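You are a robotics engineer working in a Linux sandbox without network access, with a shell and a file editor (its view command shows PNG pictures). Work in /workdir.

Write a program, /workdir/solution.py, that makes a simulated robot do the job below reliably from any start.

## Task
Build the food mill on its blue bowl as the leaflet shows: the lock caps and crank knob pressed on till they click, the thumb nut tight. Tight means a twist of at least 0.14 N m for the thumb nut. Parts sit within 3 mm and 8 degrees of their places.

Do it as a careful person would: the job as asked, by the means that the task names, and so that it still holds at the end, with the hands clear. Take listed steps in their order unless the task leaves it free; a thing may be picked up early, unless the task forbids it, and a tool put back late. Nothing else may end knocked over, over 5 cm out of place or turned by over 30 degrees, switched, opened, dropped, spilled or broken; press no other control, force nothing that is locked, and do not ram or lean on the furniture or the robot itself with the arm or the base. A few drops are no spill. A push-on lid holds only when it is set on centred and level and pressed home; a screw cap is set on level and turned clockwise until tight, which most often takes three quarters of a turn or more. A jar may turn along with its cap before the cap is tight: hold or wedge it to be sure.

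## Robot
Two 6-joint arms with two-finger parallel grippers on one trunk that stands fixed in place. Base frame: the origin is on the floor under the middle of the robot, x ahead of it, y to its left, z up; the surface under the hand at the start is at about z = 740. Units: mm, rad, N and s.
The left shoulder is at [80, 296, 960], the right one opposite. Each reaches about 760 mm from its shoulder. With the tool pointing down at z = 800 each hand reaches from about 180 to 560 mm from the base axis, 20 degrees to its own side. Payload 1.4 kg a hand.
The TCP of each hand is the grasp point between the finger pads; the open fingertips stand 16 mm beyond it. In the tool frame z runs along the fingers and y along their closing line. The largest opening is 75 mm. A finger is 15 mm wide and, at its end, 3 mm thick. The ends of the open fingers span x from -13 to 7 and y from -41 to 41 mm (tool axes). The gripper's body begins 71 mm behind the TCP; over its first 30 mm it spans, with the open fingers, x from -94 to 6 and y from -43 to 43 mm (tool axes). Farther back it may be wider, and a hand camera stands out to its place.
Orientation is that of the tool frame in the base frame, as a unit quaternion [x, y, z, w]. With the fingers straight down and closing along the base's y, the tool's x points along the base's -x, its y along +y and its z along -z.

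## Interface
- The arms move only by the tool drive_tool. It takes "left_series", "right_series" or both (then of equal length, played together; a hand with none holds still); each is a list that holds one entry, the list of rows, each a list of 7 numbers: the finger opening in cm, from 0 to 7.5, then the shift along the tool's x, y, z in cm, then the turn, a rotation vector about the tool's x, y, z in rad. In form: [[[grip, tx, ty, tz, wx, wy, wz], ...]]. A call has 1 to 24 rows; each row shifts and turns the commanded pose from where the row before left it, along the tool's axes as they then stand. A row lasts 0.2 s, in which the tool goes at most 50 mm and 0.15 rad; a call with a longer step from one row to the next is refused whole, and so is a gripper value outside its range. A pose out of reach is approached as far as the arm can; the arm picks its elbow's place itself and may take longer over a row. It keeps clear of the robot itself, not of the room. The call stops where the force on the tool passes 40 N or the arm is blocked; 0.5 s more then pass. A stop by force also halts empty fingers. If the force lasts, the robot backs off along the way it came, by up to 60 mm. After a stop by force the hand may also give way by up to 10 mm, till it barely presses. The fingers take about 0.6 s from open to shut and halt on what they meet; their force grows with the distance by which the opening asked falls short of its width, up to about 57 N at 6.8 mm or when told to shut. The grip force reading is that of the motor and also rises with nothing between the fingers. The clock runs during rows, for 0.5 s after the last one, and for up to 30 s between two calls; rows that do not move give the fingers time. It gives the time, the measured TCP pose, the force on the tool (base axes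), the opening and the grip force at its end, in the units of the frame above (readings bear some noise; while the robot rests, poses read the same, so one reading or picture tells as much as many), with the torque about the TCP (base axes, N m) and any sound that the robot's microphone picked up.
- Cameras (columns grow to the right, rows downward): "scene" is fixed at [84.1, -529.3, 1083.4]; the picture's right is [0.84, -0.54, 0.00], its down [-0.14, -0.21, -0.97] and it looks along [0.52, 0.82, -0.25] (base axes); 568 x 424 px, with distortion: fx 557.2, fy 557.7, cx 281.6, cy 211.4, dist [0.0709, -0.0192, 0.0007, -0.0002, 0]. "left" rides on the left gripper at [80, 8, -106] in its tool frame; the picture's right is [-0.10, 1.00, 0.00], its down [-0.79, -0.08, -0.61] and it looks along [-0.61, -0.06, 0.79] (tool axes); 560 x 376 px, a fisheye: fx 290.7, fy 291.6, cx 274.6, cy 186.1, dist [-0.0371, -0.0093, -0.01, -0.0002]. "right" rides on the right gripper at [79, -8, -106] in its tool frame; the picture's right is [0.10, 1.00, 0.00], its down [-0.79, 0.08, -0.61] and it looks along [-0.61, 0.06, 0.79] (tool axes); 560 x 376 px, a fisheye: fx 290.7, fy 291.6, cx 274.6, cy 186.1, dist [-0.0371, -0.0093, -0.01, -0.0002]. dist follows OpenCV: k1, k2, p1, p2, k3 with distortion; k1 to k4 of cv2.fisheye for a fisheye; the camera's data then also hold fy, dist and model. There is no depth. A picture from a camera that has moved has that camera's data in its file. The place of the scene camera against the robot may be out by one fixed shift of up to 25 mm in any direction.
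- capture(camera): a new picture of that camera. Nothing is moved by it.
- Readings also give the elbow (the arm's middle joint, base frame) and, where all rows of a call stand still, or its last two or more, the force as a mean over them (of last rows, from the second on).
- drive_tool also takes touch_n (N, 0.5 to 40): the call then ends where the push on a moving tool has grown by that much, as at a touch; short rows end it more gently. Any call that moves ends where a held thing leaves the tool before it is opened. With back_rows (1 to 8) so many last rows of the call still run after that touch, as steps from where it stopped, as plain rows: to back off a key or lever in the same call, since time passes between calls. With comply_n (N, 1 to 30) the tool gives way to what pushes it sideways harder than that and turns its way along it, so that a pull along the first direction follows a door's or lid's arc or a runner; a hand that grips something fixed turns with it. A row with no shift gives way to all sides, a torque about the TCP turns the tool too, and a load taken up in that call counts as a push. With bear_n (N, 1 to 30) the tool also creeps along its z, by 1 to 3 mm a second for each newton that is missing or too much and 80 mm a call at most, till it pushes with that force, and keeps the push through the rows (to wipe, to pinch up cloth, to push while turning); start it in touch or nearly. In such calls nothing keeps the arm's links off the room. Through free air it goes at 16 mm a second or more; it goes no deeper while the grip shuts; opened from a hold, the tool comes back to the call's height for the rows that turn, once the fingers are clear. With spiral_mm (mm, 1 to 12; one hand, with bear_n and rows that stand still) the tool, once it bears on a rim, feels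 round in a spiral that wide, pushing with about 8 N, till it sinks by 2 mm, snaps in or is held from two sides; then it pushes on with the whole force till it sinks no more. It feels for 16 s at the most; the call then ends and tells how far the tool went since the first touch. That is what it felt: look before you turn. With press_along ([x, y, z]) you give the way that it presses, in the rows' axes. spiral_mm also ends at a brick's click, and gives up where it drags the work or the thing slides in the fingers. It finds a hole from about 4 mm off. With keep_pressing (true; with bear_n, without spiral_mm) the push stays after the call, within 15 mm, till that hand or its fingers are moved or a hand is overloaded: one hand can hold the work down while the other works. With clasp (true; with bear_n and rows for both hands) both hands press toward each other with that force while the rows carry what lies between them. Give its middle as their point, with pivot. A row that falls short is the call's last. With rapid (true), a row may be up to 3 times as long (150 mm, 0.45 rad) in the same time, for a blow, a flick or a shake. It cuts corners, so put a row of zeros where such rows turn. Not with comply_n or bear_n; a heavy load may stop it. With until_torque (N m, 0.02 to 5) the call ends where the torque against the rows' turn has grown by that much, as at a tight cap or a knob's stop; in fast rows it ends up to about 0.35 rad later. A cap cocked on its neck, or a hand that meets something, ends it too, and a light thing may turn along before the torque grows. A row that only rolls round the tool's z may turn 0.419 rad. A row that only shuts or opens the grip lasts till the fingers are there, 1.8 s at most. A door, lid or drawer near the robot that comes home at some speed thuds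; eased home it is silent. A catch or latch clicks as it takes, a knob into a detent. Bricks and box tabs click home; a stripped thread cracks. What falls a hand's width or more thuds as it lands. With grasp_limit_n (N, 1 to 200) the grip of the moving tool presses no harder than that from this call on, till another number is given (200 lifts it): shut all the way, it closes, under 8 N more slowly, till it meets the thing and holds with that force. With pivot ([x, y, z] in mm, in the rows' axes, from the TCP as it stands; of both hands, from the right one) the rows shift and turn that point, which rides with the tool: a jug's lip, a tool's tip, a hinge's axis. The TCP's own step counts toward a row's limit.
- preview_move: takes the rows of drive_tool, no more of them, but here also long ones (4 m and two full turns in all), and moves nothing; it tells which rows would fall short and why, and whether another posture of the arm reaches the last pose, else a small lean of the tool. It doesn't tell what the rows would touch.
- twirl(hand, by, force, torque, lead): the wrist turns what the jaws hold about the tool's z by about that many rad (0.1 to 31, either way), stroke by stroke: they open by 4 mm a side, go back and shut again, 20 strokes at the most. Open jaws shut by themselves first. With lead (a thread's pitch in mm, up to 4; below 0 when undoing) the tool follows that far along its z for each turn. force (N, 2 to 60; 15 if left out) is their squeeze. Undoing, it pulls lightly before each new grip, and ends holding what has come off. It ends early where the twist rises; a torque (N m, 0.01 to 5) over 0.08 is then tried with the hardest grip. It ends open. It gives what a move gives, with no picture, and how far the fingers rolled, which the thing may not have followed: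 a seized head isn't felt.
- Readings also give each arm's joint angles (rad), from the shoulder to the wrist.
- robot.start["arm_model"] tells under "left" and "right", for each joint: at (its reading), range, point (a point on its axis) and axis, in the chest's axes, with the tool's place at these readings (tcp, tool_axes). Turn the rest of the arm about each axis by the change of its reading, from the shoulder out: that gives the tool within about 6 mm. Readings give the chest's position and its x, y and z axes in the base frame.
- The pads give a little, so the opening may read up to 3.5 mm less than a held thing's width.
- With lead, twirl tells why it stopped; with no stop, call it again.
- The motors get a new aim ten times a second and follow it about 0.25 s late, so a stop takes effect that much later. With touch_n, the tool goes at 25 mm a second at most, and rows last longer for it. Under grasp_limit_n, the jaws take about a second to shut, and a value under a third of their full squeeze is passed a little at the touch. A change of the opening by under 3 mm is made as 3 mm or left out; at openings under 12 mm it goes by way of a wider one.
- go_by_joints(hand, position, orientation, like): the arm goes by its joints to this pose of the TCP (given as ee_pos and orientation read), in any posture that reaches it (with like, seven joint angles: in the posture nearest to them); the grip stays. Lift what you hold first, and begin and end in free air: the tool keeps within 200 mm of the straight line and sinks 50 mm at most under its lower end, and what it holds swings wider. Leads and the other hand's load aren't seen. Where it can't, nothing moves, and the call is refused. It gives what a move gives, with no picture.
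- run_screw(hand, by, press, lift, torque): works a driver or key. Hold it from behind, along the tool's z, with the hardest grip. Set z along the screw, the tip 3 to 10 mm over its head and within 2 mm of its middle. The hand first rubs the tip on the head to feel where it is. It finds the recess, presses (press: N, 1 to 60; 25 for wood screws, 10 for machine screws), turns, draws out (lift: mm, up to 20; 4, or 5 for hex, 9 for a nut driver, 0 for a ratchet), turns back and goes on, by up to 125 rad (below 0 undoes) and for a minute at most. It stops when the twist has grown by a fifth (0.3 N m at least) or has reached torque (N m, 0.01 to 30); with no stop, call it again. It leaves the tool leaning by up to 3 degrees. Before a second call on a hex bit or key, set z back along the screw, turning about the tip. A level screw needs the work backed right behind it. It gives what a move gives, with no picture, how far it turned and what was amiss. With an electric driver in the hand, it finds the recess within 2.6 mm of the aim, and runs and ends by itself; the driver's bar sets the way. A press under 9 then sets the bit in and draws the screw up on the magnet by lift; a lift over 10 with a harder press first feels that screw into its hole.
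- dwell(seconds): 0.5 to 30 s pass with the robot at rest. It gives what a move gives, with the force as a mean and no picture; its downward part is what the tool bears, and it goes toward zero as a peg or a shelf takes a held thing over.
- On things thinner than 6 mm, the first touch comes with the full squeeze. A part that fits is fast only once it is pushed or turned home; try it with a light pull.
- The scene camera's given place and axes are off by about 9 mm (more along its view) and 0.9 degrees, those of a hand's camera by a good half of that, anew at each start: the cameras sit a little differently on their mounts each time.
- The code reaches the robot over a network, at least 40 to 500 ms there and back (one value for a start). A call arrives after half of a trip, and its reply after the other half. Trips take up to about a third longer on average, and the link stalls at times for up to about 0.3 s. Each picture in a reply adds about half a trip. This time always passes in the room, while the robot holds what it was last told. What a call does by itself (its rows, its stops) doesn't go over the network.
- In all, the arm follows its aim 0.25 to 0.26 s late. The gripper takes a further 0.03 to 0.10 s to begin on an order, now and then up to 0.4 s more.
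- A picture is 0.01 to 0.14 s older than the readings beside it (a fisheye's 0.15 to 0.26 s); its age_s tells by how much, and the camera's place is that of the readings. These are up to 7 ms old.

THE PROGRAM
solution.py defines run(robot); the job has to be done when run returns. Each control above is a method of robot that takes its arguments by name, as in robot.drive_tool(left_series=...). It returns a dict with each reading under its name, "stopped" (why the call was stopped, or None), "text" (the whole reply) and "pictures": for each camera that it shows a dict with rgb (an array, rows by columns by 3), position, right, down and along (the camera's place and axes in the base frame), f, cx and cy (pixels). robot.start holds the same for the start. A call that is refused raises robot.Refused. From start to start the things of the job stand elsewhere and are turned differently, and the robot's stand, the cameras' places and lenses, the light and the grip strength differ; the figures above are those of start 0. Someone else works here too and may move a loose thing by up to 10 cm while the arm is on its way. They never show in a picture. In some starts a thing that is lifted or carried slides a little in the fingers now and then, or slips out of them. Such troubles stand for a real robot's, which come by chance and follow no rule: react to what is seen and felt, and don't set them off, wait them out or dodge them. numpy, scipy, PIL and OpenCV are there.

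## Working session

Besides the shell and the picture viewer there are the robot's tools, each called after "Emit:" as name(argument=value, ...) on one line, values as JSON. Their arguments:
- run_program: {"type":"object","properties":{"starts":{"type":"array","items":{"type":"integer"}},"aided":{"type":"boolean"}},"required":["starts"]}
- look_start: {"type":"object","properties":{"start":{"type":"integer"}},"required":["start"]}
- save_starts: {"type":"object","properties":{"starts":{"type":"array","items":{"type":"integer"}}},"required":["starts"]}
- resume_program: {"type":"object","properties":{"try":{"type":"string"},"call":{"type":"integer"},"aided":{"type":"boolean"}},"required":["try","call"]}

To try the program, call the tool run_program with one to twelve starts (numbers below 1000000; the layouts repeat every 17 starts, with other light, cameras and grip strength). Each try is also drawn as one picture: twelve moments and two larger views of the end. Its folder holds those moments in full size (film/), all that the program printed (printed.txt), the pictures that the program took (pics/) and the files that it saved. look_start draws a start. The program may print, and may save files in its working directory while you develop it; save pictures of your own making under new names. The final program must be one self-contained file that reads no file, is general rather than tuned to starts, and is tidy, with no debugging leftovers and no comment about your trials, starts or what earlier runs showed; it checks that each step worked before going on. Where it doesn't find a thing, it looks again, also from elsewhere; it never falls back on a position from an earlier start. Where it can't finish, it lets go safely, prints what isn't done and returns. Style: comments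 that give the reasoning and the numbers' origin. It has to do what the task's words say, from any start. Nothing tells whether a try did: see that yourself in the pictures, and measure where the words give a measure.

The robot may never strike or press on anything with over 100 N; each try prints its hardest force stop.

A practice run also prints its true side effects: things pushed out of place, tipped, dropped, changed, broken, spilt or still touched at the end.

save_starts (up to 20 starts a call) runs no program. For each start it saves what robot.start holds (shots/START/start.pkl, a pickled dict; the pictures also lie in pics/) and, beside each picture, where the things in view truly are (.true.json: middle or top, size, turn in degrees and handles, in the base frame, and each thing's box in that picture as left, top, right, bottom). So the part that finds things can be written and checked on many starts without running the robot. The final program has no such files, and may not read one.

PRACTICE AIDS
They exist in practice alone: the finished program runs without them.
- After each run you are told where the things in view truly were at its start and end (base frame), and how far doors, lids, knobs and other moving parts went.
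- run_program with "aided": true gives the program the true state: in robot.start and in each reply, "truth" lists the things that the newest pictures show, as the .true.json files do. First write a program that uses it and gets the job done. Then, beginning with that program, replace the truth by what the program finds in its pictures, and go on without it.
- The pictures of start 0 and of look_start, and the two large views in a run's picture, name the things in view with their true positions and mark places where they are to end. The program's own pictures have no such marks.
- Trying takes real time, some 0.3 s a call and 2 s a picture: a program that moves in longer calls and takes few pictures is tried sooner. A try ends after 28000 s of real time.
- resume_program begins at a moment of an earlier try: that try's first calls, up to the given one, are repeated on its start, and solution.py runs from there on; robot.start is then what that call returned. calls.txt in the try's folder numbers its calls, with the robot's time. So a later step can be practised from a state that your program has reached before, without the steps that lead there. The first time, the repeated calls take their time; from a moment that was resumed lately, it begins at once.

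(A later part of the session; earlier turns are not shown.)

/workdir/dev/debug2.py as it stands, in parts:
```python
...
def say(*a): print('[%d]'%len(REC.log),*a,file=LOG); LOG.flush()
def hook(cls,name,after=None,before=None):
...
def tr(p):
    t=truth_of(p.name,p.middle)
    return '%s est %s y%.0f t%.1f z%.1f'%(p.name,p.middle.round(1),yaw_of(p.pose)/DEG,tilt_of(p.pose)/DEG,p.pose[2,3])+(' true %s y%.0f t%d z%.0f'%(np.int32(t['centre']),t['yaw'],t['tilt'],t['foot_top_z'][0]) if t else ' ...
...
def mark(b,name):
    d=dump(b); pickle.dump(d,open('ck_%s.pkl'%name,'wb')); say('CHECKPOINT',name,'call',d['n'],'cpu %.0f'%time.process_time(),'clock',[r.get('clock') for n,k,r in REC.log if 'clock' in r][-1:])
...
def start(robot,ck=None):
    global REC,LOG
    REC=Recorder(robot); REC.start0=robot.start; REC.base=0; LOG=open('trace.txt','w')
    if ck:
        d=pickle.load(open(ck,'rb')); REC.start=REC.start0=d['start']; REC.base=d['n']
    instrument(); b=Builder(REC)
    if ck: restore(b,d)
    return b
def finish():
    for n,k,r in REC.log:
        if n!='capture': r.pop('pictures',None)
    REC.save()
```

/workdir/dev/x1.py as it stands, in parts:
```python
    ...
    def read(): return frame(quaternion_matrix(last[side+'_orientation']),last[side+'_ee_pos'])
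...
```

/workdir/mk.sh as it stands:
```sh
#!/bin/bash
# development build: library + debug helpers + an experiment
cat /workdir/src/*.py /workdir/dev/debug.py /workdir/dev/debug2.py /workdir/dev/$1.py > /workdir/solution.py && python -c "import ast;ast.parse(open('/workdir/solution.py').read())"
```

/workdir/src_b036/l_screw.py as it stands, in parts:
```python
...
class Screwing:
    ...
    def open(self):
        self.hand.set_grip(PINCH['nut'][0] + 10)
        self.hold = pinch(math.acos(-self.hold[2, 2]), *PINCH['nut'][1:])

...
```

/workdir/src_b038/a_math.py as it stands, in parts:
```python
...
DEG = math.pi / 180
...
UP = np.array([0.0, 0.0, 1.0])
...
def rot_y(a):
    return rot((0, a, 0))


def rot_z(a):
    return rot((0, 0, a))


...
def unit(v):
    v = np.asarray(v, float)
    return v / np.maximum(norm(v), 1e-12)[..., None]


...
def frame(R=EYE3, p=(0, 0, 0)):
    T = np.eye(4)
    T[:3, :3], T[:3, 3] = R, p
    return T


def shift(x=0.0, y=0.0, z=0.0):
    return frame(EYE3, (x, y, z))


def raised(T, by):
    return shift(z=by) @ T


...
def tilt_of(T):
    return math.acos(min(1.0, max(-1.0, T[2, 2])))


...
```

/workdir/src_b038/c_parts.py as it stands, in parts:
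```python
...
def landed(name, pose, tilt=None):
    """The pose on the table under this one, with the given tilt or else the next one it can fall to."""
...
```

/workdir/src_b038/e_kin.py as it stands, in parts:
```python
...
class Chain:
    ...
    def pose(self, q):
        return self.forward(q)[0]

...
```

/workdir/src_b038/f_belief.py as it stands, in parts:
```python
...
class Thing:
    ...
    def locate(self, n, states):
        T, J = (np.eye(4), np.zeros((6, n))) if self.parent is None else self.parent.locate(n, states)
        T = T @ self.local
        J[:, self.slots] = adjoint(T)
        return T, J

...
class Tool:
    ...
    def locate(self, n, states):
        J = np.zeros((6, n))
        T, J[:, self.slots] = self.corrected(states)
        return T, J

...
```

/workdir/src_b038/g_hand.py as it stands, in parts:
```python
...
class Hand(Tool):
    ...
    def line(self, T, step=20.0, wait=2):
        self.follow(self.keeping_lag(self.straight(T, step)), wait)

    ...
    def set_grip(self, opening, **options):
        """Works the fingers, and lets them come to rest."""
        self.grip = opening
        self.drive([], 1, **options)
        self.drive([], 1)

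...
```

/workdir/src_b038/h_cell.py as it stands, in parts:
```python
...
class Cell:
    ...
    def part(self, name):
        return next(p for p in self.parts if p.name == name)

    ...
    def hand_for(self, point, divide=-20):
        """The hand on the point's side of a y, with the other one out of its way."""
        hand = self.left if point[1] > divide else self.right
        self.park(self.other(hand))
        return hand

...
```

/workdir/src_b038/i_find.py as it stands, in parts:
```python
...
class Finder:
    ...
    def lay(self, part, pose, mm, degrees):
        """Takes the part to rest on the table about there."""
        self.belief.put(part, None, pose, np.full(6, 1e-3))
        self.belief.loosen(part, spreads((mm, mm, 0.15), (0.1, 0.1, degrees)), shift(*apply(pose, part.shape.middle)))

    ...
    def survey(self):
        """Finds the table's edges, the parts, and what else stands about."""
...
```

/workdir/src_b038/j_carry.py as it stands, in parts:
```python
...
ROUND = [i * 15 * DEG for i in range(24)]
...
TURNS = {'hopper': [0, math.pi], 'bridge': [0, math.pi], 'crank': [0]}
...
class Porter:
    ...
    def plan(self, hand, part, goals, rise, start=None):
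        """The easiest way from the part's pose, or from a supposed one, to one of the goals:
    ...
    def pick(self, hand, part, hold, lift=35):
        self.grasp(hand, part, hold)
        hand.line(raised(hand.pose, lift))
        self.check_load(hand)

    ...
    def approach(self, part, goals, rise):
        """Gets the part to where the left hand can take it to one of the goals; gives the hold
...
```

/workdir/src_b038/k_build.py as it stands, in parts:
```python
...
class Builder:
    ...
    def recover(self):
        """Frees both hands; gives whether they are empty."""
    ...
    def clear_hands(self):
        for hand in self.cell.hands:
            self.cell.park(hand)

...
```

```bash
cd /workdir && cat dev/x19.py; cat dev/debug2.py; cat dev/debug.py | head -120; cat t70.py
```

```text
def run(robot):
    b=start(robot); c=b.cell; P=b.porter; rng=np.random.default_rng(int(robot.start['left_ee_pos'][0]*10))
    try:
        b.finder.survey()
        for p in c.parts[3:]+c.parts[1:3]:
            try:
                P.locate(p)
                hand=c.hand_for(p.middle,-60)
                hold=P.plan(hand,p,[p.pose],45)[1]
                if hold is None: say('NOHOLD',p.name); continue
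                P.pick(hand,p,hold)
                way=unit((np.array([460,100,0])-p.middle)*(1,1,0))*rng.uniform(10,40)+UP*rng.uniform(50,120)
                T=shift(*way)@hand.pose
                path=hand.straight(T,25); path+=hand.straight(shift(*way*0.4)@T)[-1:]
                rows=hand.series(path); R=rows[hand.side+'_series'][0]; o=hand.state.opening
                for r in R[max(1,len(R)-3):]: r[0]=min(7.5,o/10+0.6)
                c.call('drive_tool',**rows); hand.aim=hand.state.q; hand.load=None; b.belief.attach(p,None); hand.set_grip(70)
                x,y=p.middle[:2]; b.finder.lay(p,shift(x,y,TABLE)@standing(p.name),3,3)
                n0=len(REC.log); b.finder.sweep([(x,y),(x+60,y+50),(x-50,y-50)],270)
                t=truth_of(p.name,p.middle)
                say('DROP',p.name,'from',(x.round(),y.round()),'h %.0f'%(35+way[2]),t and (t['centre'],t['tilt'],t['yaw']),'views',n0,len(REC.log))
                if t:
                    b.finder.lay(p,shift(*t['centre'][:2],TABLE)@frame(rot_z(t['yaw']*DEG))@standing(p.name),3,3)
                    if t['tilt']>10:
                        hand=c.hand_for(p.middle); n0=len(REC.log)
                        for pitch,aside in ((10,0),(25,50),(25,-50)):
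                            c.go_see(hand,np.array(t['centre']),190,pitch*DEG,aside*DEG); c.look(hand)
                        say('CLOSE',p.name,n0,len(REC.log))
                mark(b,'drop%d'%c.parts.index(p))
            except Setback as e:
                b.recover()
        b.clear_hands()
    except Exception as e:
        import traceback; traceback.print_exc(file=LOG); print('FAILED',repr(e))
    finally: mark(b,'end'); finish()
import functools, inspect
class Stop(Exception): pass
def nm(x):
    if isinstance(x,Thing): return x.name
    if isinstance(x,Hand): return x.side[0]
    if isinstance(x,(float,np.floating)): return '%.2f'%x
    if isinstance(x,(int,str,bool,np.bool_)) or x is None: return str(x)
    if isinstance(x,(list,tuple)) and len(x)<10: return '['+','.join(nm(y) for y in x)+']'
    return '.'
def say(*a): print('[%d]'%len(REC.log),*a,file=LOG); LOG.flush()
def hook(cls,name,after=None,before=None):
    f=getattr(cls,name)
    @functools.wraps(f)
    def g(self,*a,**k):
        if before: before(self,*a,**k)
        r=f(self,*a,**k)
        if after: after(self,r,*a,**k)
        return r
    setattr(cls,name,g)
def truth_of(name,near=None):
    ts=[t for t in REC.newest if TRUE.get(t['name'])==name]
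    return None if not ts else ts[0] if near is None else min(ts,key=lambda t:norm(t['centre']-near))
def tr(p):
    t=truth_of(p.name,p.middle)
    return '%s est %s y%.0f t%.1f z%.1f'%(p.name,p.middle.round(1),yaw_of(p.pose)/DEG,tilt_of(p.pose)/DEG,p.pose[2,3])+(' true %s y%.0f t%d z%.0f'%(np.int32(t['centre']),t['yaw'],t['tilt'],t['foot_top_z'][0]) if t else '')
def dump(b):
    c=b.cell; N=c.belief.nodes; ix=lambda n:None if n is None else N.index(n)
    d=dict(P=c.belief.P,start=REC.start0,n=REC.base+REC.count,nodes=[],clutter=[vars(x) for x,_ in c.clutter],cell={k:v for k,v in vars(c).items() if isinstance(v,(int,float,np.floating))},
           tints={h.side:t for h,t in b.finder.table_tints.items()},done=[ix(p) for p in b.done],shaken=b.shaken)
    for n in N:
        e={k:v for k,v in vars(n).items() if k not in('belief','chain','cell','cache','camera','shape','hold')}
        for k in('load','parent'):
            if k in e: e[k]=ix(e[k])
        if 'state' in e: e['state']=(n.state.read,n.state.q,n.state.opening)
        d['nodes'].append(e)
    return d
def mark(b,name):
    d=dump(b); pickle.dump(d,open('ck_%s.pkl'%name,'wb')); say('CHECKPOINT',name,'call',d['n'],'cpu %.0f'%time.process_time(),'clock',[r.get('clock') for n,k,r in REC.log if 'clock' in r][-1:])
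def restore(b,d):
    c=b.cell; N=c.belief.nodes; c.belief.P=d['P']; vars(c).update(d['cell']); c.clutter=[]
    for v in d['clutter']:
        x=Clutter.__new__(Clutter); vars(x).update(v); c.clutter.append((x,np.eye(4)))
    b.finder.table_tints={getattr(c,s):t for s,t in d['tints'].items()}; b.done=[N[i] for i in d['done']]; b.done+=[p for p in c.parts[:1] if p not in b.done]; b.shaken=d.get('shaken',False)
    for n,e in zip(N,d['nodes']):
        for k,v in e.items():
            if k in('load','parent'): v=None if v is None else N[v]
            if k=='state': v=Reading(*v)
            setattr(n,k,v)
    for p in b.done[1:]:
        if p.seat is None: p.seat=p.local.copy()
    c.clicked=False
def instrument():
    os.makedirs('ov',exist_ok=True)
    def looked(s,v,hand,things=()):
        cv2.imwrite('ov/%04d_%s.jpg'%(len(REC.log),hand.side),overlay(v,v.fits),[1,90])
        say('  look',hand.side[0],' '.join('%s:%.2f%s'%(p.name[:3],f.match,'' if f.good else '!') for p,f in v.fits.items()))
    hook(Cell,'look',looked)
    def called(s,r,control,**k):
        if control=='preview_move': return
        e=[l for l in (extra(r) or []) if l and not l.startswith(('picture','left:','right:','left camera','right camera'))] if control!='capture' else []
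        if e: say('  !!',str(e)[:400])
    hook(Cell,'call',called)
    hook(Finder,'survey',lambda s,r:say('survey front %.0f wall %.0f missing'%(s.cell.front,s.cell.wall),[p.name for p in s.cell.parts if not p.known]))
    hook(Finder,'search',None,lambda s,p,*a,**k:say('SEARCH',p.name))
    hook(Finder,'find',lambda s,r,p,*a,**k:s.cell.clutter and say(' find',r,tr(p)))
    hook(Porter,'pick',lambda s,r,h,p,hold,*a:say(' picked',h.side,'open',h.state.opening,'slid',(twist_of(hold.tool@p.local)/spreads(1,1)).round(1)),
         lambda s,h,p,hold,*a:say(' pick',h.side,'pitch %.0f'%(math.acos(-hold.at(p.pose)[2,2])/DEG),tr(p)))
    hook(Porter,'hover',lambda s,r,h,pose,w:say('  hover miss',(h.load.pose[:3,3]-pose[:3,3]).round(1),'F',h.force))
    hook(Cell,'admit_surprise',lambda s,r,h,t,mm:say('  SURPRISE',h.side[0],t.name))
    hook(Builder,'look_twice',lambda s,r,p:(lambda c:say('  seen at',(p.pose[:3,3]-c.pose[:3,3]).round(1) if p.name not in('cap','knob') else (inv(c.pose)@p.pose)[:3,3].round(1),'tilt %.1f'%(tilt_of(p.pose)/DEG),'play %.2f'%(s.hand.errors[24]/DEG)))(s.carrier(p)))
    hook(Porter,'lower',lambda s,r,h,pose:say(' lower',h.load.name,'-> %.1f'%r,'at',(h.load.pose[:3,3]-pose[:3,3]).round(1),'F',h.force))
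    hook(Builder,'press',lambda s,r,*a:say(' pressed',s.cell.clicked,[x[2].get('left_mean force') for x in REC.log[-4:]]))
    hook(Builder,'check_seat',lambda s,r,p:say(' left',tr(p),'|',tr(s.cell.part('hopper'))))
    hook(Porter,'feel',lambda s,r,h,pose:say(' feel',h.load.name,'-> %.1f'%r,'at',(h.load.pose[:3,3]-pose[:3,3]).round(1),'F',h.force))
    def crankinfo(s,r):
        y=lambda n:(truth_of(n) or {}).get('yaw',np.nan); c=s.cell
        say(' crank askew %.1f (true %.0f)'%(r/DEG,wrap(y('crank')-y('rotor'),60)),'crank %.0f/%.0f rotor %.0f/%.0f'%(yaw_of(c.part('crank').pose)/DEG,y('crank'),yaw_of(c.part('rotor').pose)/DEG,y('rotor')),'sd %.1f'%(math.sqrt(c.belief.spread(c.part('rotor'),c.part('crank'))[5,5])/DEG),'nut-rot %.0f'%wrap(y('nut')-y('rotor'),360))
    hook(Builder,'find_crank',crankinfo)
    hook(Builder,'find_mill',lambda s,r:say(' mill',tr(s.cell.part('hopper' if len(s.done)>1 else 'bowl'))))
    hook(Builder,'press_top',None,lambda s,p:say(' PRESS TOP'))
    hook(Cell,'take',None,lambda s,h,share,path,*a:share<0.8 and say(' tight way',h.side,'%.2f'%share))
    hook(Screwing,'tighten',None,lambda s,lo,hi,f:(say(' friction %.3f pitch %.0f'%(f,math.acos(-s.hold[2,2])/DEG)),mark(s.builder,'tighten')))
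    hook(Screwing,'widest',lambda s,r,side:say('  widest %.0f'%(r/DEG)))
    Setback.__init__=lambda s,t:(Exception.__init__(s,t),say('SETBACK',t) if not 'turn is out' in t else 0)[0]
    hook(Builder,'withdraw',None,lambda s,h,blind:say('WITHDRAW',h.side,nm(h.load),blind))
    hook(Builder,'mount',None,lambda s,p:(say('==',p.name),mark(s,'%d_%d'%(s.cell.parts.index(p),len(REC.log)))))
    hook(Screwing,'run',None,lambda s:mark(s.builder,'screw'))
    hook(Screwing,'stroke',lambda s,r,to,push,*a:say('  stroke',push,np.array(r),'F',REC.log[-4][2]['left_wrist_force']))
    def nutinfo(s,r):
        y=lambda n:(truth_of(n) or {}).get('yaw',np.nan)
        say('  nut over rotor %.1f'%s.nut.local[2,3],'true z',(truth_of('nut') or {}).get('foot_top_z'),'nut-rot %.0f rot %.0f crank %.0f (%.0f) bowl %.0f'%(wrap(y('nut')-y('rotor'),360),y('rotor'),y('crank'),wrap(y('crank')-y('rotor'),60),y('bowl')),tr(s.cell.part('hopper')))
    hook(Screwing,'measure',nutinfo)
def start(robot,ck=None):
    global REC,LOG
    REC=Recorder(robot); REC.start0=robot.start; REC.base=0; LOG=open('trace.txt','w')
    if ck:
        d=pickle.load(open(ck,'rb')); REC.start=REC.start0=d['start']; REC.base=d['n']
    instrument(); b=Builder(REC)
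    if ck: restore(b,d)
    return b
def finish():
    for n,k,r in REC.log:
        if n!='capture': r.pop('pictures',None)
    REC.save()
import pickle, time
np.set_printoptions(precision=2, suppress=True, linewidth=200)
TRUE={'mill bowl':'bowl','mill hopper':'hopper','sieve disc':'disc','mill rotor':'rotor','rotor spring':'spring','spring collar':'collar','mill bridge':'bridge','lock cap':'cap','mill crank':'crank','thumb nut':'nut','crank knob':'knob'}
def true_pose(t):
    T=frame(rot_z(t['yaw']*DEG),[t['centre'][0],t['centre'][1],TABLE]); n=TRUE[t['name']]
    if n=='crank': T=T@shift(-22)
    if n=='knob': T=T@frame(rot_z(math.pi))@frame(rot_y(math.pi/2),[-15.75,0,11])
    return T
class Recorder:
    def __init__(s,robot): s.robot=robot; s.start=robot.start; s.log=[]; s.previews=[]; s.Refused=robot.Refused; s.truth={}; s.count=0; s.note(robot.start)
    def note(s,r):
        s.newest=r.get('truth',getattr(s,'newest',[]))
        for t in r.get('truth',[]): s.truth[(t['name'],tuple(t['centre']))]=t
    def __getattr__(s,name):
        def f(**kw):
            r=getattr(s.robot,name)(**kw); s.count+=1
            if name=='preview_move':
                s.previews.append(r['text'])
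                return r
            s.log.append((name,kw,r)); s.note(r); return r
        return f
    def save(s): pickle.dump(dict(start=s.start,log=s.log,previews=s.previews),open('log.pkl','wb'))
def overlay(view,fits,k=2):
    im=cv2.resize(np.uint8(255*(view.rgb[:,:,::-1]/255)**0.75),None,fx=k,fy=k,interpolation=cv2.INTER_CUBIC)
    for th,f in fits.items():
        if len(f.X)==0: continue
        uv=view.pixel(apply(f.pose,f.X)); col=(0,255,0) if getattr(f,'good',True) else (0,0,255)
        for p in uv: cv2.circle(im,tuple(np.int32(((p+.5)*k-.5)*8)),6,col,-1,cv2.LINE_AA,3)
        cv2.putText(im,'%.2f'%f.match,tuple(np.int32(uv.min(0)*k)),0,.4,(255,0,0))
    return im
def sheet(ims,n,fn='v/a.png'):
    ims=list(ims)
    while len(ims)%n: ims.append(ims[0]*0)
    cv2.imwrite(fn,np.vstack([np.hstack(ims[i:i+n]) for i in range(0,len(ims),n)]))
def init_truth(cell,truths,noise=0):
    free=list(cell.parts)
    for t in truths:
        if t['name'] not in TRUE: continue
        p=next((p for p in free if p.name==TRUE[t['name']]),None)
        if p is None: continue
        free.remove(p); T=true_pose(t)
        cell.belief.put(p,None,T,np.full(6,1e-3)); cell.belief.loosen(p,spreads((2,2,.15),(.1,.1,2)),shift(*T[:3,3]))
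def replay(run):
    """cell with a fake robot, and the run's views"""
    L=pickle.load(open(f'/workdir/runs/{run}/log.pkl','rb'))
    class R: start=L['start']
    cell=Cell(R); V=[]; T={}
    for t in L['start'].get('truth',[]): T[(t['name'],tuple(t['centre']))]=t
    for i,(n,k,r) in enumerate(L['log']):
        for t in r.get('truth',[]): T[(t['name'],tuple(t['centre']))]=t
        if n=='capture':
            R.capture=lambda **kw:r; v=getattr(cell,k['camera']).photograph(); v.truth=r.get('truth'); v.index=i; V.append(v)
        else:
            for h in cell.hands: h.take_in(r)
    return cell,V,list(T.values())
import os,sys,types
def film(cell):
    """keeps an overlay of every look"""
    if hasattr(Cell,'_m'): return
    Cell._m=Cell.measure; os.makedirs('ov',exist_ok=True)
    def measure(self,view,things):
        fits=Cell._m(self,view,things); n=len(self.robot.log)
        cv2.imwrite('ov/%04d_%s.jpg'%(n,view.hand.side),overlay(view,fits),[1,92]); return fits
    Cell.measure=measure
def tell(cell,*names):
    for p in cell.parts:
        if p.name in names:
            c=apply(p.pose,p.shape.middle); ts=[t for t in cell.robot.newest if TRUE.get(t['name'])==p.name]
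            t=min(ts,key=lambda t:norm(t['centre']-c)) if ts else None
            print('   [%d]'%len(cell.robot.log),p.name,'est',c,'yaw %.1f tilt %.1f foot %.1f'%(yaw_of(p.pose)/DEG,tilt_of(p.pose)/DEG,p.pose[2,3]),'| true',t and (t['centre'],t['yaw'],t['tilt'],t['foot_top_z']))
def dump_cell(cell):
    ix=lambda n: None if n is None else cell.belief.nodes.index(n)
    d=dict(P=cell.belief.P,start=cell.robot.start0,n=cell.robot.base+cell.robot.count,nodes=[],clutter=[(c.spread,c.height,T) for c,T in cell.clutter],wall=cell.wall)
    for n in cell.belief.nodes:
        if isinstance(n,Hand): d['nodes'].append(dict(errors=n.errors,slack_at=n.slack_at,aim=n.aim,grip=n.grip,load=ix(n.load),state=(n.state.read,n.state.q,n.state.opening)))
        else: d['nodes'].append(dict(local=n.local,parent=ix(n.parent),known=n.known))
    return d
def checkpoint(cell,name):
    d=dump_cell(cell); pickle.dump(d,open('ck_%s.pkl'%name,'wb')); print('CHECKPOINT',name,'call',d['n'])
def begin(robot,ck=None):
    rec=Recorder(robot); rec.start0=robot.start; rec.base=0
    if ck:
        d=pickle.load(open(ck,'rb')); rec.start=rec.start0=d['start']; rec.base=d['n']
    cell=Cell(rec); film(cell)
    if ck:
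        cell.belief.P=d['P']; N=cell.belief.nodes; cell.wall=d['wall']; cell.clutter=[(Shape(rod(r,0,h)),T) for r,h,T in d['clutter']]
        for n,e in zip(N,d['nodes']):
            for k,v in e.items():
                if k in('load','parent'): v=None if v is None else N[v]
                if k=='state': v=Reading(*v)
                setattr(n,k,v)
    return cell
def aided_survey(cell):
    Porter(cell).park(cell.right)
    for hand,sg in zip(cell.hands,(1,-1)):
        for x,y,g in ((380,330,75),(560,330,35),(520,100,75),(360,100,35)) if sg>0 else ((380,-150,75),(580,-120,35),(520,60,75),(380,60,35)):
            cell.go_see(hand,np.array([x,y,TABLE]),300,(12 if x>450 else -5)*DEG,g)
            cell.views=getattr(cell,'views',[])+[hand.photograph()]
        Porter(cell).park(hand)
    init_truth(cell,list(cell.robot.truth.values()))
    for v in cell.views:
        cell.measure_fingers(v); eye=v.hand.camera.pose_at(v.states)
        th=[p for p in cell.parts if p.known and angle_between(p.pose[:3,3]-eye[:3,3],eye[:3,2])<50*DEG and norm(p.pose[:3,3]-eye[:3,3])<420]
        th.sort(key=lambda p:-p.shape.radius/norm(p.pose[:3,3]-eye[:3,3])); cell.measure(v,th)
    for t in cell.robot.truth.values():
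        if t['name'] not in TRUE and 'leaflet' not in t['name']: cell.clutter.append((Shape(rod(max(t['size'][:2])/2,0,t['size'][2])),shift(*t['centre'][:2],TABLE)))
    cell.wall=max(p.pose[1,3]+p.shape.spread for p in cell.parts)+45

def extra(r):
    import re
    return [l for l in r['text'].split('\n') if not re.match(r'(left_|right_|chest|clock|left joints|right joints|stops so far)',l)] or ''
def lower(P,hand,goal,heights,wait=2,**kw):
    part=hand.load
    for h in heights:
        T=P.tool_for(hand,raised(goal(),h))
        r=hand.drive(hand.keeping_lag(hand.straight(T,4)),wait,**kw)
        print('  lower',h,'at',apply(inv(goal()),part.pose[:3,3]),'F',hand.force,'lag',hand.chain.pose(hand.aim)[:3,3]-hand.state.read[:3,3],extra(r))
    return apply(inv(goal()),part.pose[:3,3])[2]
def spiral(hand,goal,force=8,mm=4):
    r=hand.drive([],2,bear_n=force,spiral_mm=mm,press_along=(hand.pose[:3,:3].T@-UP).tolist())
from ck import *
import sys
mode=int(sys.argv[1])
for run in sys.argv[2:]:
    t0=time.time()
    L=pickle.load(open(f'/workdir/runs/{run}/log.pkl','rb'))
    class R: start=L['start']
    cell=Cell(R); V=[]; T={}
    G=L['log']
    for i,(n,k,r) in enumerate(G[:45]):
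        if len(V)>=10: break
        if n=='capture':
            for t in r.get('truth',[]): T.setdefault((t['name'],tuple(t['centre'])),t)
            if G[i+1][0]=='capture' and G[i+1][1]==k: continue
            R.capture=lambda **kw:r; v=getattr(cell,k['camera']).photograph(); v.index=i; V.append(v)
        else:
            for h in cell.hands: h.take_in(r)
    del L,G
    F=Finder(cell)
    if len({v.hand for v in V[:8]})<2: print(run,'skip',len(V)); continue
    for v in V[:8]: cell.measure_fingers(v)
    for h in cell.hands: F.table_tints[h]=F.table_tint([v for v in V[:8] if v.hand is h])
    F.find_all(V[:8]); out=[]
    for p in cell.parts:
        ts=[t for t in T.values() if TRUE.get(t['name'])==p.name]
        if not p.known: out.append('miss '+p.name+str([np.int32(t['centre'][:2]).tolist() for t in ts]))
        elif not ts or min(norm((p.middle-t['centre'])[:2]) for t in ts)>16: out.append('WRONG '+p.name+str(p.middle.round()))
    print(run,'wall %.0f front %.0f'%(cell.wall,cell.front),'%.0fs'%(time.time()-t0),*out,flush=True)
```

```bash
cd /workdir && cat > dev/x20.py <<'EOF'
def run(robot):
    b=start(robot); c=b.cell; P=b.porter; rng=np.random.default_rng(int(robot.start['left_ee_pos'][0]*10))
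    hook(Porter,'set_down',lambda s,r,h,pose,*a:say('  set down',h.side,'tilt %.0f'%(tilt_of(pose)/DEG),pose[:3,3].round()))
    hook(Porter,'locate',lambda s,r,p:say('  located',tr(p)))
    try:
        b.finder.survey()
        H={'spring':84,'collar':104,'bridge':115,'cap':125,'crank':127,'nut':145,'knob':133}
        todo=[p for p in c.parts if p.name in H]; todo=[todo[i] for i in rng.permutation(len(todo))[:5]]
        for p in todo:
            try:
                say('==',p.name)
                P.locate(p)
                hand=c.hand_for(p.middle,-60)
                hold=P.plan(hand,p,[p.pose],45)[1]
                if hold is None: say('NOHOLD',p.name); continue
                P.pick(hand,p,hold)
                way=unit((np.array([460,100,0])-p.middle)*(1,1,0))*rng.uniform(0,20)+UP*rng.uniform(20,50)
                hand.line(shift(*way)@hand.pose)
                try: hand.line(hand.pose@frame(rot_y(-rng.uniform(35,60)*DEG)))
                except Setback: pass
                hand.set_grip(hand.state.opening+15)
                hand.load=None; b.finder.lay(p,landed(p.name,p.pose,0),20,20); hand.line(raised(hand.pose,40))
                p.astray=True
            except Setback as e:
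                b.recover(); continue
            mark(b,'drop%d'%c.parts.index(p))
            for tries in range(3):
                try:
                    bowl=c.part('bowl'); goals=[bowl.pose@frame(rot_z(a),(0,0,H[p.name])) for a in (ROUND[::4] if p.name in TURNS else [0])]
                    hold,goal=P.approach(p,goals,45)
                    say('READY',tr(p)); break
                except Setback as e:
                    b.recover(); p.astray=True
            else: say('GAVEUP',p.name)
        b.clear_hands()
    except Exception as e:
        import traceback; traceback.print_exc(file=LOG); print('FAILED',repr(e))
    finally: mark(b,'end'); finish()
EOF
./mk.sh x20; python - <<'EOF'
exec(open('/workdir/src/a_math.py').read())
def aimed(heading, pitch): return rot_z(heading) @ rot_y(-pitch) @ np.diag([-1.0, 1.0, -1.0])
print(aimed(0,22*DEG)@rot_y(-30*DEG)@UP, aimed(0,52*DEG)@UP)
EOF
```

```text
[ 0.78801075  0.         -0.61566148] [ 0.78801075  0.         -0.61566148]
```

Emit:
run_program(starts=[17,18,21,22,24,28], aided=true)

```text
start 17: the program ran to its end; ended at 815 s after 815 calls; force stops 2, the hardest at 52 N; side effects: none; picture: runs/039_start17/film.png
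truly, at the start (base frame, mm): mill bowl middle [525.0, 252.0, 771.0], turned -91.0 degrees; mill hopper middle [553.0, 457.0, 786.0], turned -79.0 degrees; sieve disc middle [614.0, -77.0, 754.0], turned -123.0 degrees; mill rotor middle [570.0, 109.0, 790.0], turned -51.0 degrees; rotor spring middle [348.0, 418.0, 750.0], turned 7.0 degrees; spring collar middle [342.0, 238.0, 745.0], turned -31.0 degrees; mill bridge middle [449.0, -15.0, 745.0], turned 49.0 degrees; mill crank middle [382.0, 536.0, 753.0], turned 162.0 degrees; lock cap middle [413.0, 93.0, 748.0], turned 126.0 degrees; lock cap middle [384.0, 294.0, 748.0], turned 119.0 degrees; thumb nut middle [409.0, 190.0, 751.0], turned 179.0 degrees; crank knob middle [300.0, 105.0, 751.0], turned -149.0 degrees; green tin lid middle [321.0, -325.0, 746.0], turned -91.0 degrees; chili tin middle [406.0, -326.0, 764.0], turned -91.0 degrees; orange tin lid middle [322.0, -245.0, 746.0], turned -91.0 degrees; spacer tube middle [318.0, -545.0, 765.0], turned -91.0 degrees
truly, at the end (base frame, mm): mill bowl middle [534.0, 254.0, 771.0], turned -88.0 degrees; mill hopper middle [553.0, 457.0, 786.0], turned -79.0 degrees; sieve disc middle [614.0, -77.0, 754.0], turned -123.0 degrees; mill rotor middle [570.0, 109.0, 790.0], turned -51.0 degrees; rotor spring middle [357.0, 403.0, 750.0], turned 6.0 degrees; spring collar middle [359.0, 137.0, 745.0], turned 39.0 degrees; mill bridge middle [449.0, -15.0, 745.0], turned 49.0 degrees; mill crank middle [382.0, 536.0, 753.0], turned 162.0 degrees; lock cap middle [421.0, 80.0, 748.0], turned 163.0 degrees; lock cap middle [384.0, 294.0, 748.0], turned 119.0 degrees; thumb nut middle [358.0, 41.0, 751.0], turned 47.0 degrees; crank knob middle [300.0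, 104.0, 756.0], turned -155.0 degrees; green tin lid middle [321.0, -325.0, 746.0], turned -91.0 degrees; chili tin middle [406.0, -326.0, 764.0], turned -91.0 degrees; spacer tube middle [318.0, -545.0, 765.0], turned -91.0 degrees; basil tin middle [403.0, -546.0, 766.0], turned -91.0 degrees

start 18: the program ran to its end; ended at 925 s after 694 calls; force stops 0; side effects: none; picture: runs/039_start18/film.png
truly, at the start (base frame, mm): mill bowl middle [517.0, 151.0, 771.0], turned -95.0 degrees; mill hopper middle [565.0, 402.0, 786.0], turned 151.0 degrees; sieve disc middle [661.0, -114.0, 754.0], turned 120.0 degrees; mill rotor middle [565.0, -28.0, 790.0], turned -34.0 degrees; rotor spring middle [371.0, 309.0, 750.0], turned 60.0 degrees; spring collar middle [420.0, 287.0, 745.0], turned -24.0 degrees; mill bridge middle [427.0, -141.0, 745.0], turned 49.0 degrees; mill crank middle [360.0, 448.0, 753.0], turned -118.0 degrees; lock cap middle [476.0, 21.0, 748.0], turned 60.0 degrees; lock cap middle [336.0, 255.0, 748.0], turned 20.0 degrees; thumb nut middle [386.0, -106.0, 751.0], turned -135.0 degrees; crank knob middle [358.0, 53.0, 751.0], turned 75.0 degrees; green tin lid middle [356.0, -431.0, 746.0], turned -91.0 degrees; orange tin lid middle [358.0, -351.0, 746.0], turned -91.0 degrees; chili tin middle [441.0, -432.0, 764.0], turned -91.0 degrees; thyme tin middle [443.0, -352.0, 764.0], turned -91.0 degrees
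truly, at the end (base frame, mm): mill bowl middle [517.0, 151.0, 771.0], turned -95.0 degrees; mill hopper middle [565.0, 402.0, 786.0], turned 151.0 degrees; sieve disc middle [661.0, -114.0, 754.0], turned 120.0 degrees; mill rotor middle [565.0, -28.0, 790.0], turned -34.0 degrees; rotor spring middle [371.0, 309.0, 750.0], turned 60.0 degrees; spring collar middle [420.0, 287.0, 745.0], turned -24.0 degrees; mill bridge middle [451.0, -81.0, 745.0], turned 56.0 degrees; mill crank middle [360.0, 448.0, 753.0], turned -118.0 degrees; lock cap middle [509.0, 83.0, 748.0], turned -171.0 degrees; lock cap middle [344.0, 248.0, 748.0], turned 20.0 degrees; thumb nut middle [387.0, 139.0, 751.0], turned -124.0 degrees; crank knob middle [383.0, 61.0, 751.0], turned 61.0 degrees; green tin lid middle [356.0, -431.0, 746.0], turned -91.0 degrees; orange tin lid middle [358.0, -351.0, 746.0], turned -91.0 degrees; chili tin middle [441.0, -432.0, 764.0], turned -91.0 degrees; thyme tin middle [443.0, -352.0, 764.0], turned -91.0 degrees

start 21: the program ran to its end; ended at 741 s after 621 calls; force stops 1, the hardest at 40 N; side effects: none; picture: runs/039_start21/film.png
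truly, at the start (base frame, mm): mill bowl middle [561.0, 209.0, 771.0], turned -68.0 degrees; mill hopper middle [624.0, 386.0, 786.0], turned -79.0 degrees; sieve disc middle [636.0, -104.0, 754.0], turned 42.0 degrees; mill rotor middle [495.0, -54.0, 790.0], turned -135.0 degrees; rotor spring middle [502.0, 317.0, 750.0], turned 2.0 degrees; spring collar middle [494.0, 79.0, 745.0], turned -9.0 degrees; mill bridge middle [404.0, -101.0, 745.0], turned 138.0 degrees; mill crank middle [410.0, 323.0, 753.0], turned -44.0 degrees; lock cap middle [415.0, 51.0, 748.0], turned -160.0 degrees; lock cap middle [558.0, -2.0, 748.0], turned -54.0 degrees; thumb nut middle [465.0, 137.0, 751.0], turned -6.0 degrees; crank knob middle [512.0, 28.0, 751.0], turned 144.0 degrees; red tin lid middle [394.0, -235.0, 746.0], turned -91.0 degrees; annatto tin middle [479.0, -237.0, 764.0], turned -91.0 degrees; orange tin lid middle [393.0, -315.0, 746.0], turned -91.0 degrees; thyme tin middle [478.0, -317.0, 764.0], turned -91.0 degrees
truly, at the end (base frame, mm): mill bowl middle [561.0, 209.0, 771.0], turned -68.0 degrees; mill hopper middle [624.0, 386.0, 786.0], turned -79.0 degrees; sieve disc middle [636.0, -104.0, 754.0], turned 42.0 degrees; mill rotor middle [495.0, -54.0, 790.0], turned -135.0 degrees; rotor spring middle [442.0, 99.0, 750.0], turned -102.0 degrees; spring collar middle [498.0, 76.0, 745.0], turned -11.0 degrees; mill bridge middle [404.0, -101.0, 745.0], turned 138.0 degrees; mill crank middle [445.0, 288.0, 753.0], turned -17.0 degrees; lock cap middle [415.0, 51.0, 748.0], turned -160.0 degrees; lock cap middle [377.0, 98.0, 748.0], turned 69.0 degrees; thumb nut middle [415.0, 157.0, 751.0], turned 23.0 degrees; crank knob middle [512.0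, 28.0, 751.0], turned 144.0 degrees; green tin lid middle [392.0, -395.0, 746.0], turned -91.0 degrees; orange tin lid middle [393.0, -315.0, 746.0], turned -91.0 degrees; chili tin middle [477.0, -397.0, 764.0], turned -91.0 degrees; thyme tin middle [478.0, -317.0, 764.0], turned -91.0 degrees

start 22: the program ran to its end; ended at 609 s after 412 calls; force stops 0; side effects: none; picture: runs/039_start22/film.png
truly, at the start (base frame, mm): mill bowl middle [539.0, 165.0, 771.0], turned -91.0 degrees; mill hopper middle [480.0, 399.0, 786.0], turned -154.0 degrees; sieve disc middle [656.0, -142.0, 754.0], turned 159.0 degrees; mill rotor middle [609.0, 1.0, 790.0], turned -47.0 degrees; rotor spring middle [398.0, 203.0, 750.0], turned 82.0 degrees; spring collar middle [324.0, 353.0, 745.0], turned 41.0 degrees; mill bridge middle [451.0, -49.0, 745.0], turned -106.0 degrees; mill crank middle [350.0, 283.0, 753.0], turned 42.0 degrees; lock cap middle [365.0, 111.0, 748.0], turned -169.0 degrees; lock cap middle [348.0, -31.0, 748.0], turned -107.0 degrees; thumb nut middle [357.0, -118.0, 751.0], turned -101.0 degrees; crank knob middle [334.0, 78.0, 751.0], turned 105.0 degrees; green tin lid middle [356.0, -431.0, 746.0], turned -91.0 degrees; orange tin lid middle [358.0, -351.0, 746.0], turned -91.0 degrees; chili tin middle [441.0, -432.0, 764.0], turned -91.0 degrees; thyme tin middle [443.0, -352.0, 764.0], turned -91.0 degrees
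truly, at the end (base frame, mm): mill bowl middle [526.0, 81.0, 771.0], turned -91.0 degrees; mill hopper middle [480.0, 399.0, 786.0], turned -154.0 degrees; sieve disc middle [656.0, -142.0, 754.0], turned 159.0 degrees; mill rotor middle [609.0, 1.0, 790.0], turned -47.0 degrees; rotor spring middle [406.0, 191.0, 750.0], turned 81.0 degrees; spring collar middle [324.0, 353.0, 745.0], turned 41.0 degrees; mill bridge middle [451.0, -49.0, 745.0], turned -106.0 degrees; mill crank middle [350.0, 283.0, 753.0], turned 42.0 degrees; lock cap middle [399.0, 78.0, 748.0], turned 37.0 degrees; lock cap middle [357.0, -20.0, 748.0], turned -106.0 degrees; thumb nut middle [361.0, -115.0, 751.0], turned -101.0 degrees; crank knob middle [339.0, 39.0, 751.0], turned -60.0 degrees; green tin lid middle [356.0, -431.0, 746.0], turned -91.0 degrees; orange tin lid middle [358.0, -351.0, 746.0], turned -91.0 degrees; chili tin middle [441.0, -432.0, 764.0], turned -91.0 degrees; thyme tin middle [443.0, -352.0, 764.0], turned -91.0 degrees

start 24: the program ran to its end; ended at 522 s after 411 calls; force stops 0; side effects: none; picture: runs/039_start24/film.png
truly, at the start (base frame, mm): mill bowl middle [488.0, 225.0, 771.0], turned -104.0 degrees; mill hopper middle [546.0, 453.0, 786.0], turned 45.0 degrees; sieve disc middle [574.0, -86.0, 754.0], turned 67.0 degrees; mill rotor middle [528.0, 81.0, 790.0], turned -51.0 degrees; rotor spring middle [313.0, 345.0, 750.0], turned -172.0 degrees; spring collar middle [399.0, 399.0, 745.0], turned -108.0 degrees; mill bridge middle [410.0, 3.0, 745.0], turned -101.0 degrees; mill crank middle [420.0, 349.0, 753.0], turned 55.0 degrees; lock cap middle [477.0, -100.0, 748.0], turned 41.0 degrees; lock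 cap middle [262.0, 109.0, 748.0], turned 75.0 degrees; thumb nut middle [345.0, 111.0, 751.0], turned 18.0 degrees; crank knob middle [390.0, 483.0, 751.0], turned -162.0 degrees; red tin lid middle [288.0, -200.0, 746.0], turned -91.0 degrees; annatto tin middle [373.0, -201.0, 764.0], turned -91.0 degrees; orange tin lid middle [287.0, -280.0, 746.0], turned -91.0 degrees; thyme tin middle [372.0, -281.0, 764.0], turned -91.0 degrees
truly, at the end (base frame, mm): mill bowl middle [488.0, 225.0, 771.0], turned -104.0 degrees; mill hopper middle [546.0, 453.0, 786.0], turned 45.0 degrees; sieve disc middle [574.0, -86.0, 754.0], turned 67.0 degrees; mill rotor middle [528.0, 81.0, 790.0], turned -51.0 degrees; rotor spring middle [313.0, 345.0, 750.0], turned -172.0 degrees; spring collar middle [367.0, 388.0, 745.0], turned -39.0 degrees; mill bridge middle [410.0, 3.0, 745.0], turned -101.0 degrees; mill crank middle [438.0, 357.0, 753.0], turned 50.0 degrees; lock cap middle [348.0, 34.0, 748.0], turned 18.0 degrees; lock cap middle [262.0, 109.0, 748.0], turned 75.0 degrees; thumb nut middle [345.0, 111.0, 751.0], turned 18.0 degrees; crank knob middle [398.0, 466.0, 751.0], turned -165.0 degrees; chili tin middle [371.0, -361.0, 764.0], turned -91.0 degrees; green tin lid middle [286.0, -360.0, 746.0], turned -91.0 degrees; thyme tin middle [372.0, -281.0, 764.0], turned -91.0 degrees; orange tin lid middle [287.0, -280.0, 746.0], turned -91.0 degrees

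start 28: the program ran to its end; ended at 891 s after 884 calls; force stops 0; side effects: none; picture: runs/039_start28/film.png
truly, at the start (base frame, mm): mill bowl middle [538.0, 150.0, 771.0], turned -89.0 degrees; mill hopper middle [586.0, 352.0, 786.0], turned -72.0 degrees; sieve disc middle [640.0, -144.0, 754.0], turned -39.0 degrees; mill rotor middle [603.0, 0.0, 790.0], turned -54.0 degrees; rotor spring middle [453.0, 257.0, 750.0], turned -30.0 degrees; spring collar middle [327.0, 281.0, 745.0], turned -25.0 degrees; mill bridge middle [474.0, -70.0, 745.0], turned 26.0 degrees; mill crank middle [415.0, 304.0, 753.0], turned 59.0 degrees; lock cap middle [389.0, 241.0, 748.0], turned -160.0 degrees; lock cap middle [322.0, 121.0, 748.0], turned -25.0 degrees; thumb nut middle [397.0, 115.0, 751.0], turned 94.0 degrees; crank knob middle [337.0, 66.0, 751.0], turned -65.0 degrees; red tin lid middle [359.0, -271.0, 746.0], turned -91.0 degrees; annatto tin middle [444.0, -272.0, 764.0], turned -91.0 degrees; orange tin lid middle [358.0, -351.0, 746.0], turned -91.0 degrees; thyme tin middle [443.0, -352.0, 764.0], turned -91.0 degrees
truly, at the end (base frame, mm): mill bowl middle [538.0, 150.0, 771.0], turned -89.0 degrees; sieve disc middle [640.0, -144.0, 754.0], turned -39.0 degrees; mill rotor middle [603.0, 1.0, 790.0], turned -54.0 degrees; rotor spring middle [453.0, 257.0, 750.0], turned -30.0 degrees; spring collar middle [327.0, 281.0, 745.0], turned -25.0 degrees; mill bridge middle [439.0, -1.0, 745.0], turned 29.0 degrees; lock cap middle [335.0, 118.0, 748.0], turned -25.0 degrees; thumb nut middle [411.0, 112.0, 751.0], turned 94.0 degrees; crank knob middle [337.0, 66.0, 751.0], turned -65.0 degrees; green tin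 lid middle [356.0, -431.0, 746.0], turned -91.0 degrees; orange tin lid middle [358.0, -351.0, 746.0], turned -91.0 degrees; chili tin middle [441.0, -432.0, 764.0], turned -91.0 degrees; thyme tin middle [443.0, -352.0, 764.0], turned -91.0 degrees; red tin lid middle [359.0, -271.0, 746.0], turned -91.0 degrees; annatto tin middle [444.0, -272.0, 764.0], turned -91.0 degrees; spacer tube middle [353.0, -651.0, 765.0], turned -91.0 degrees
```

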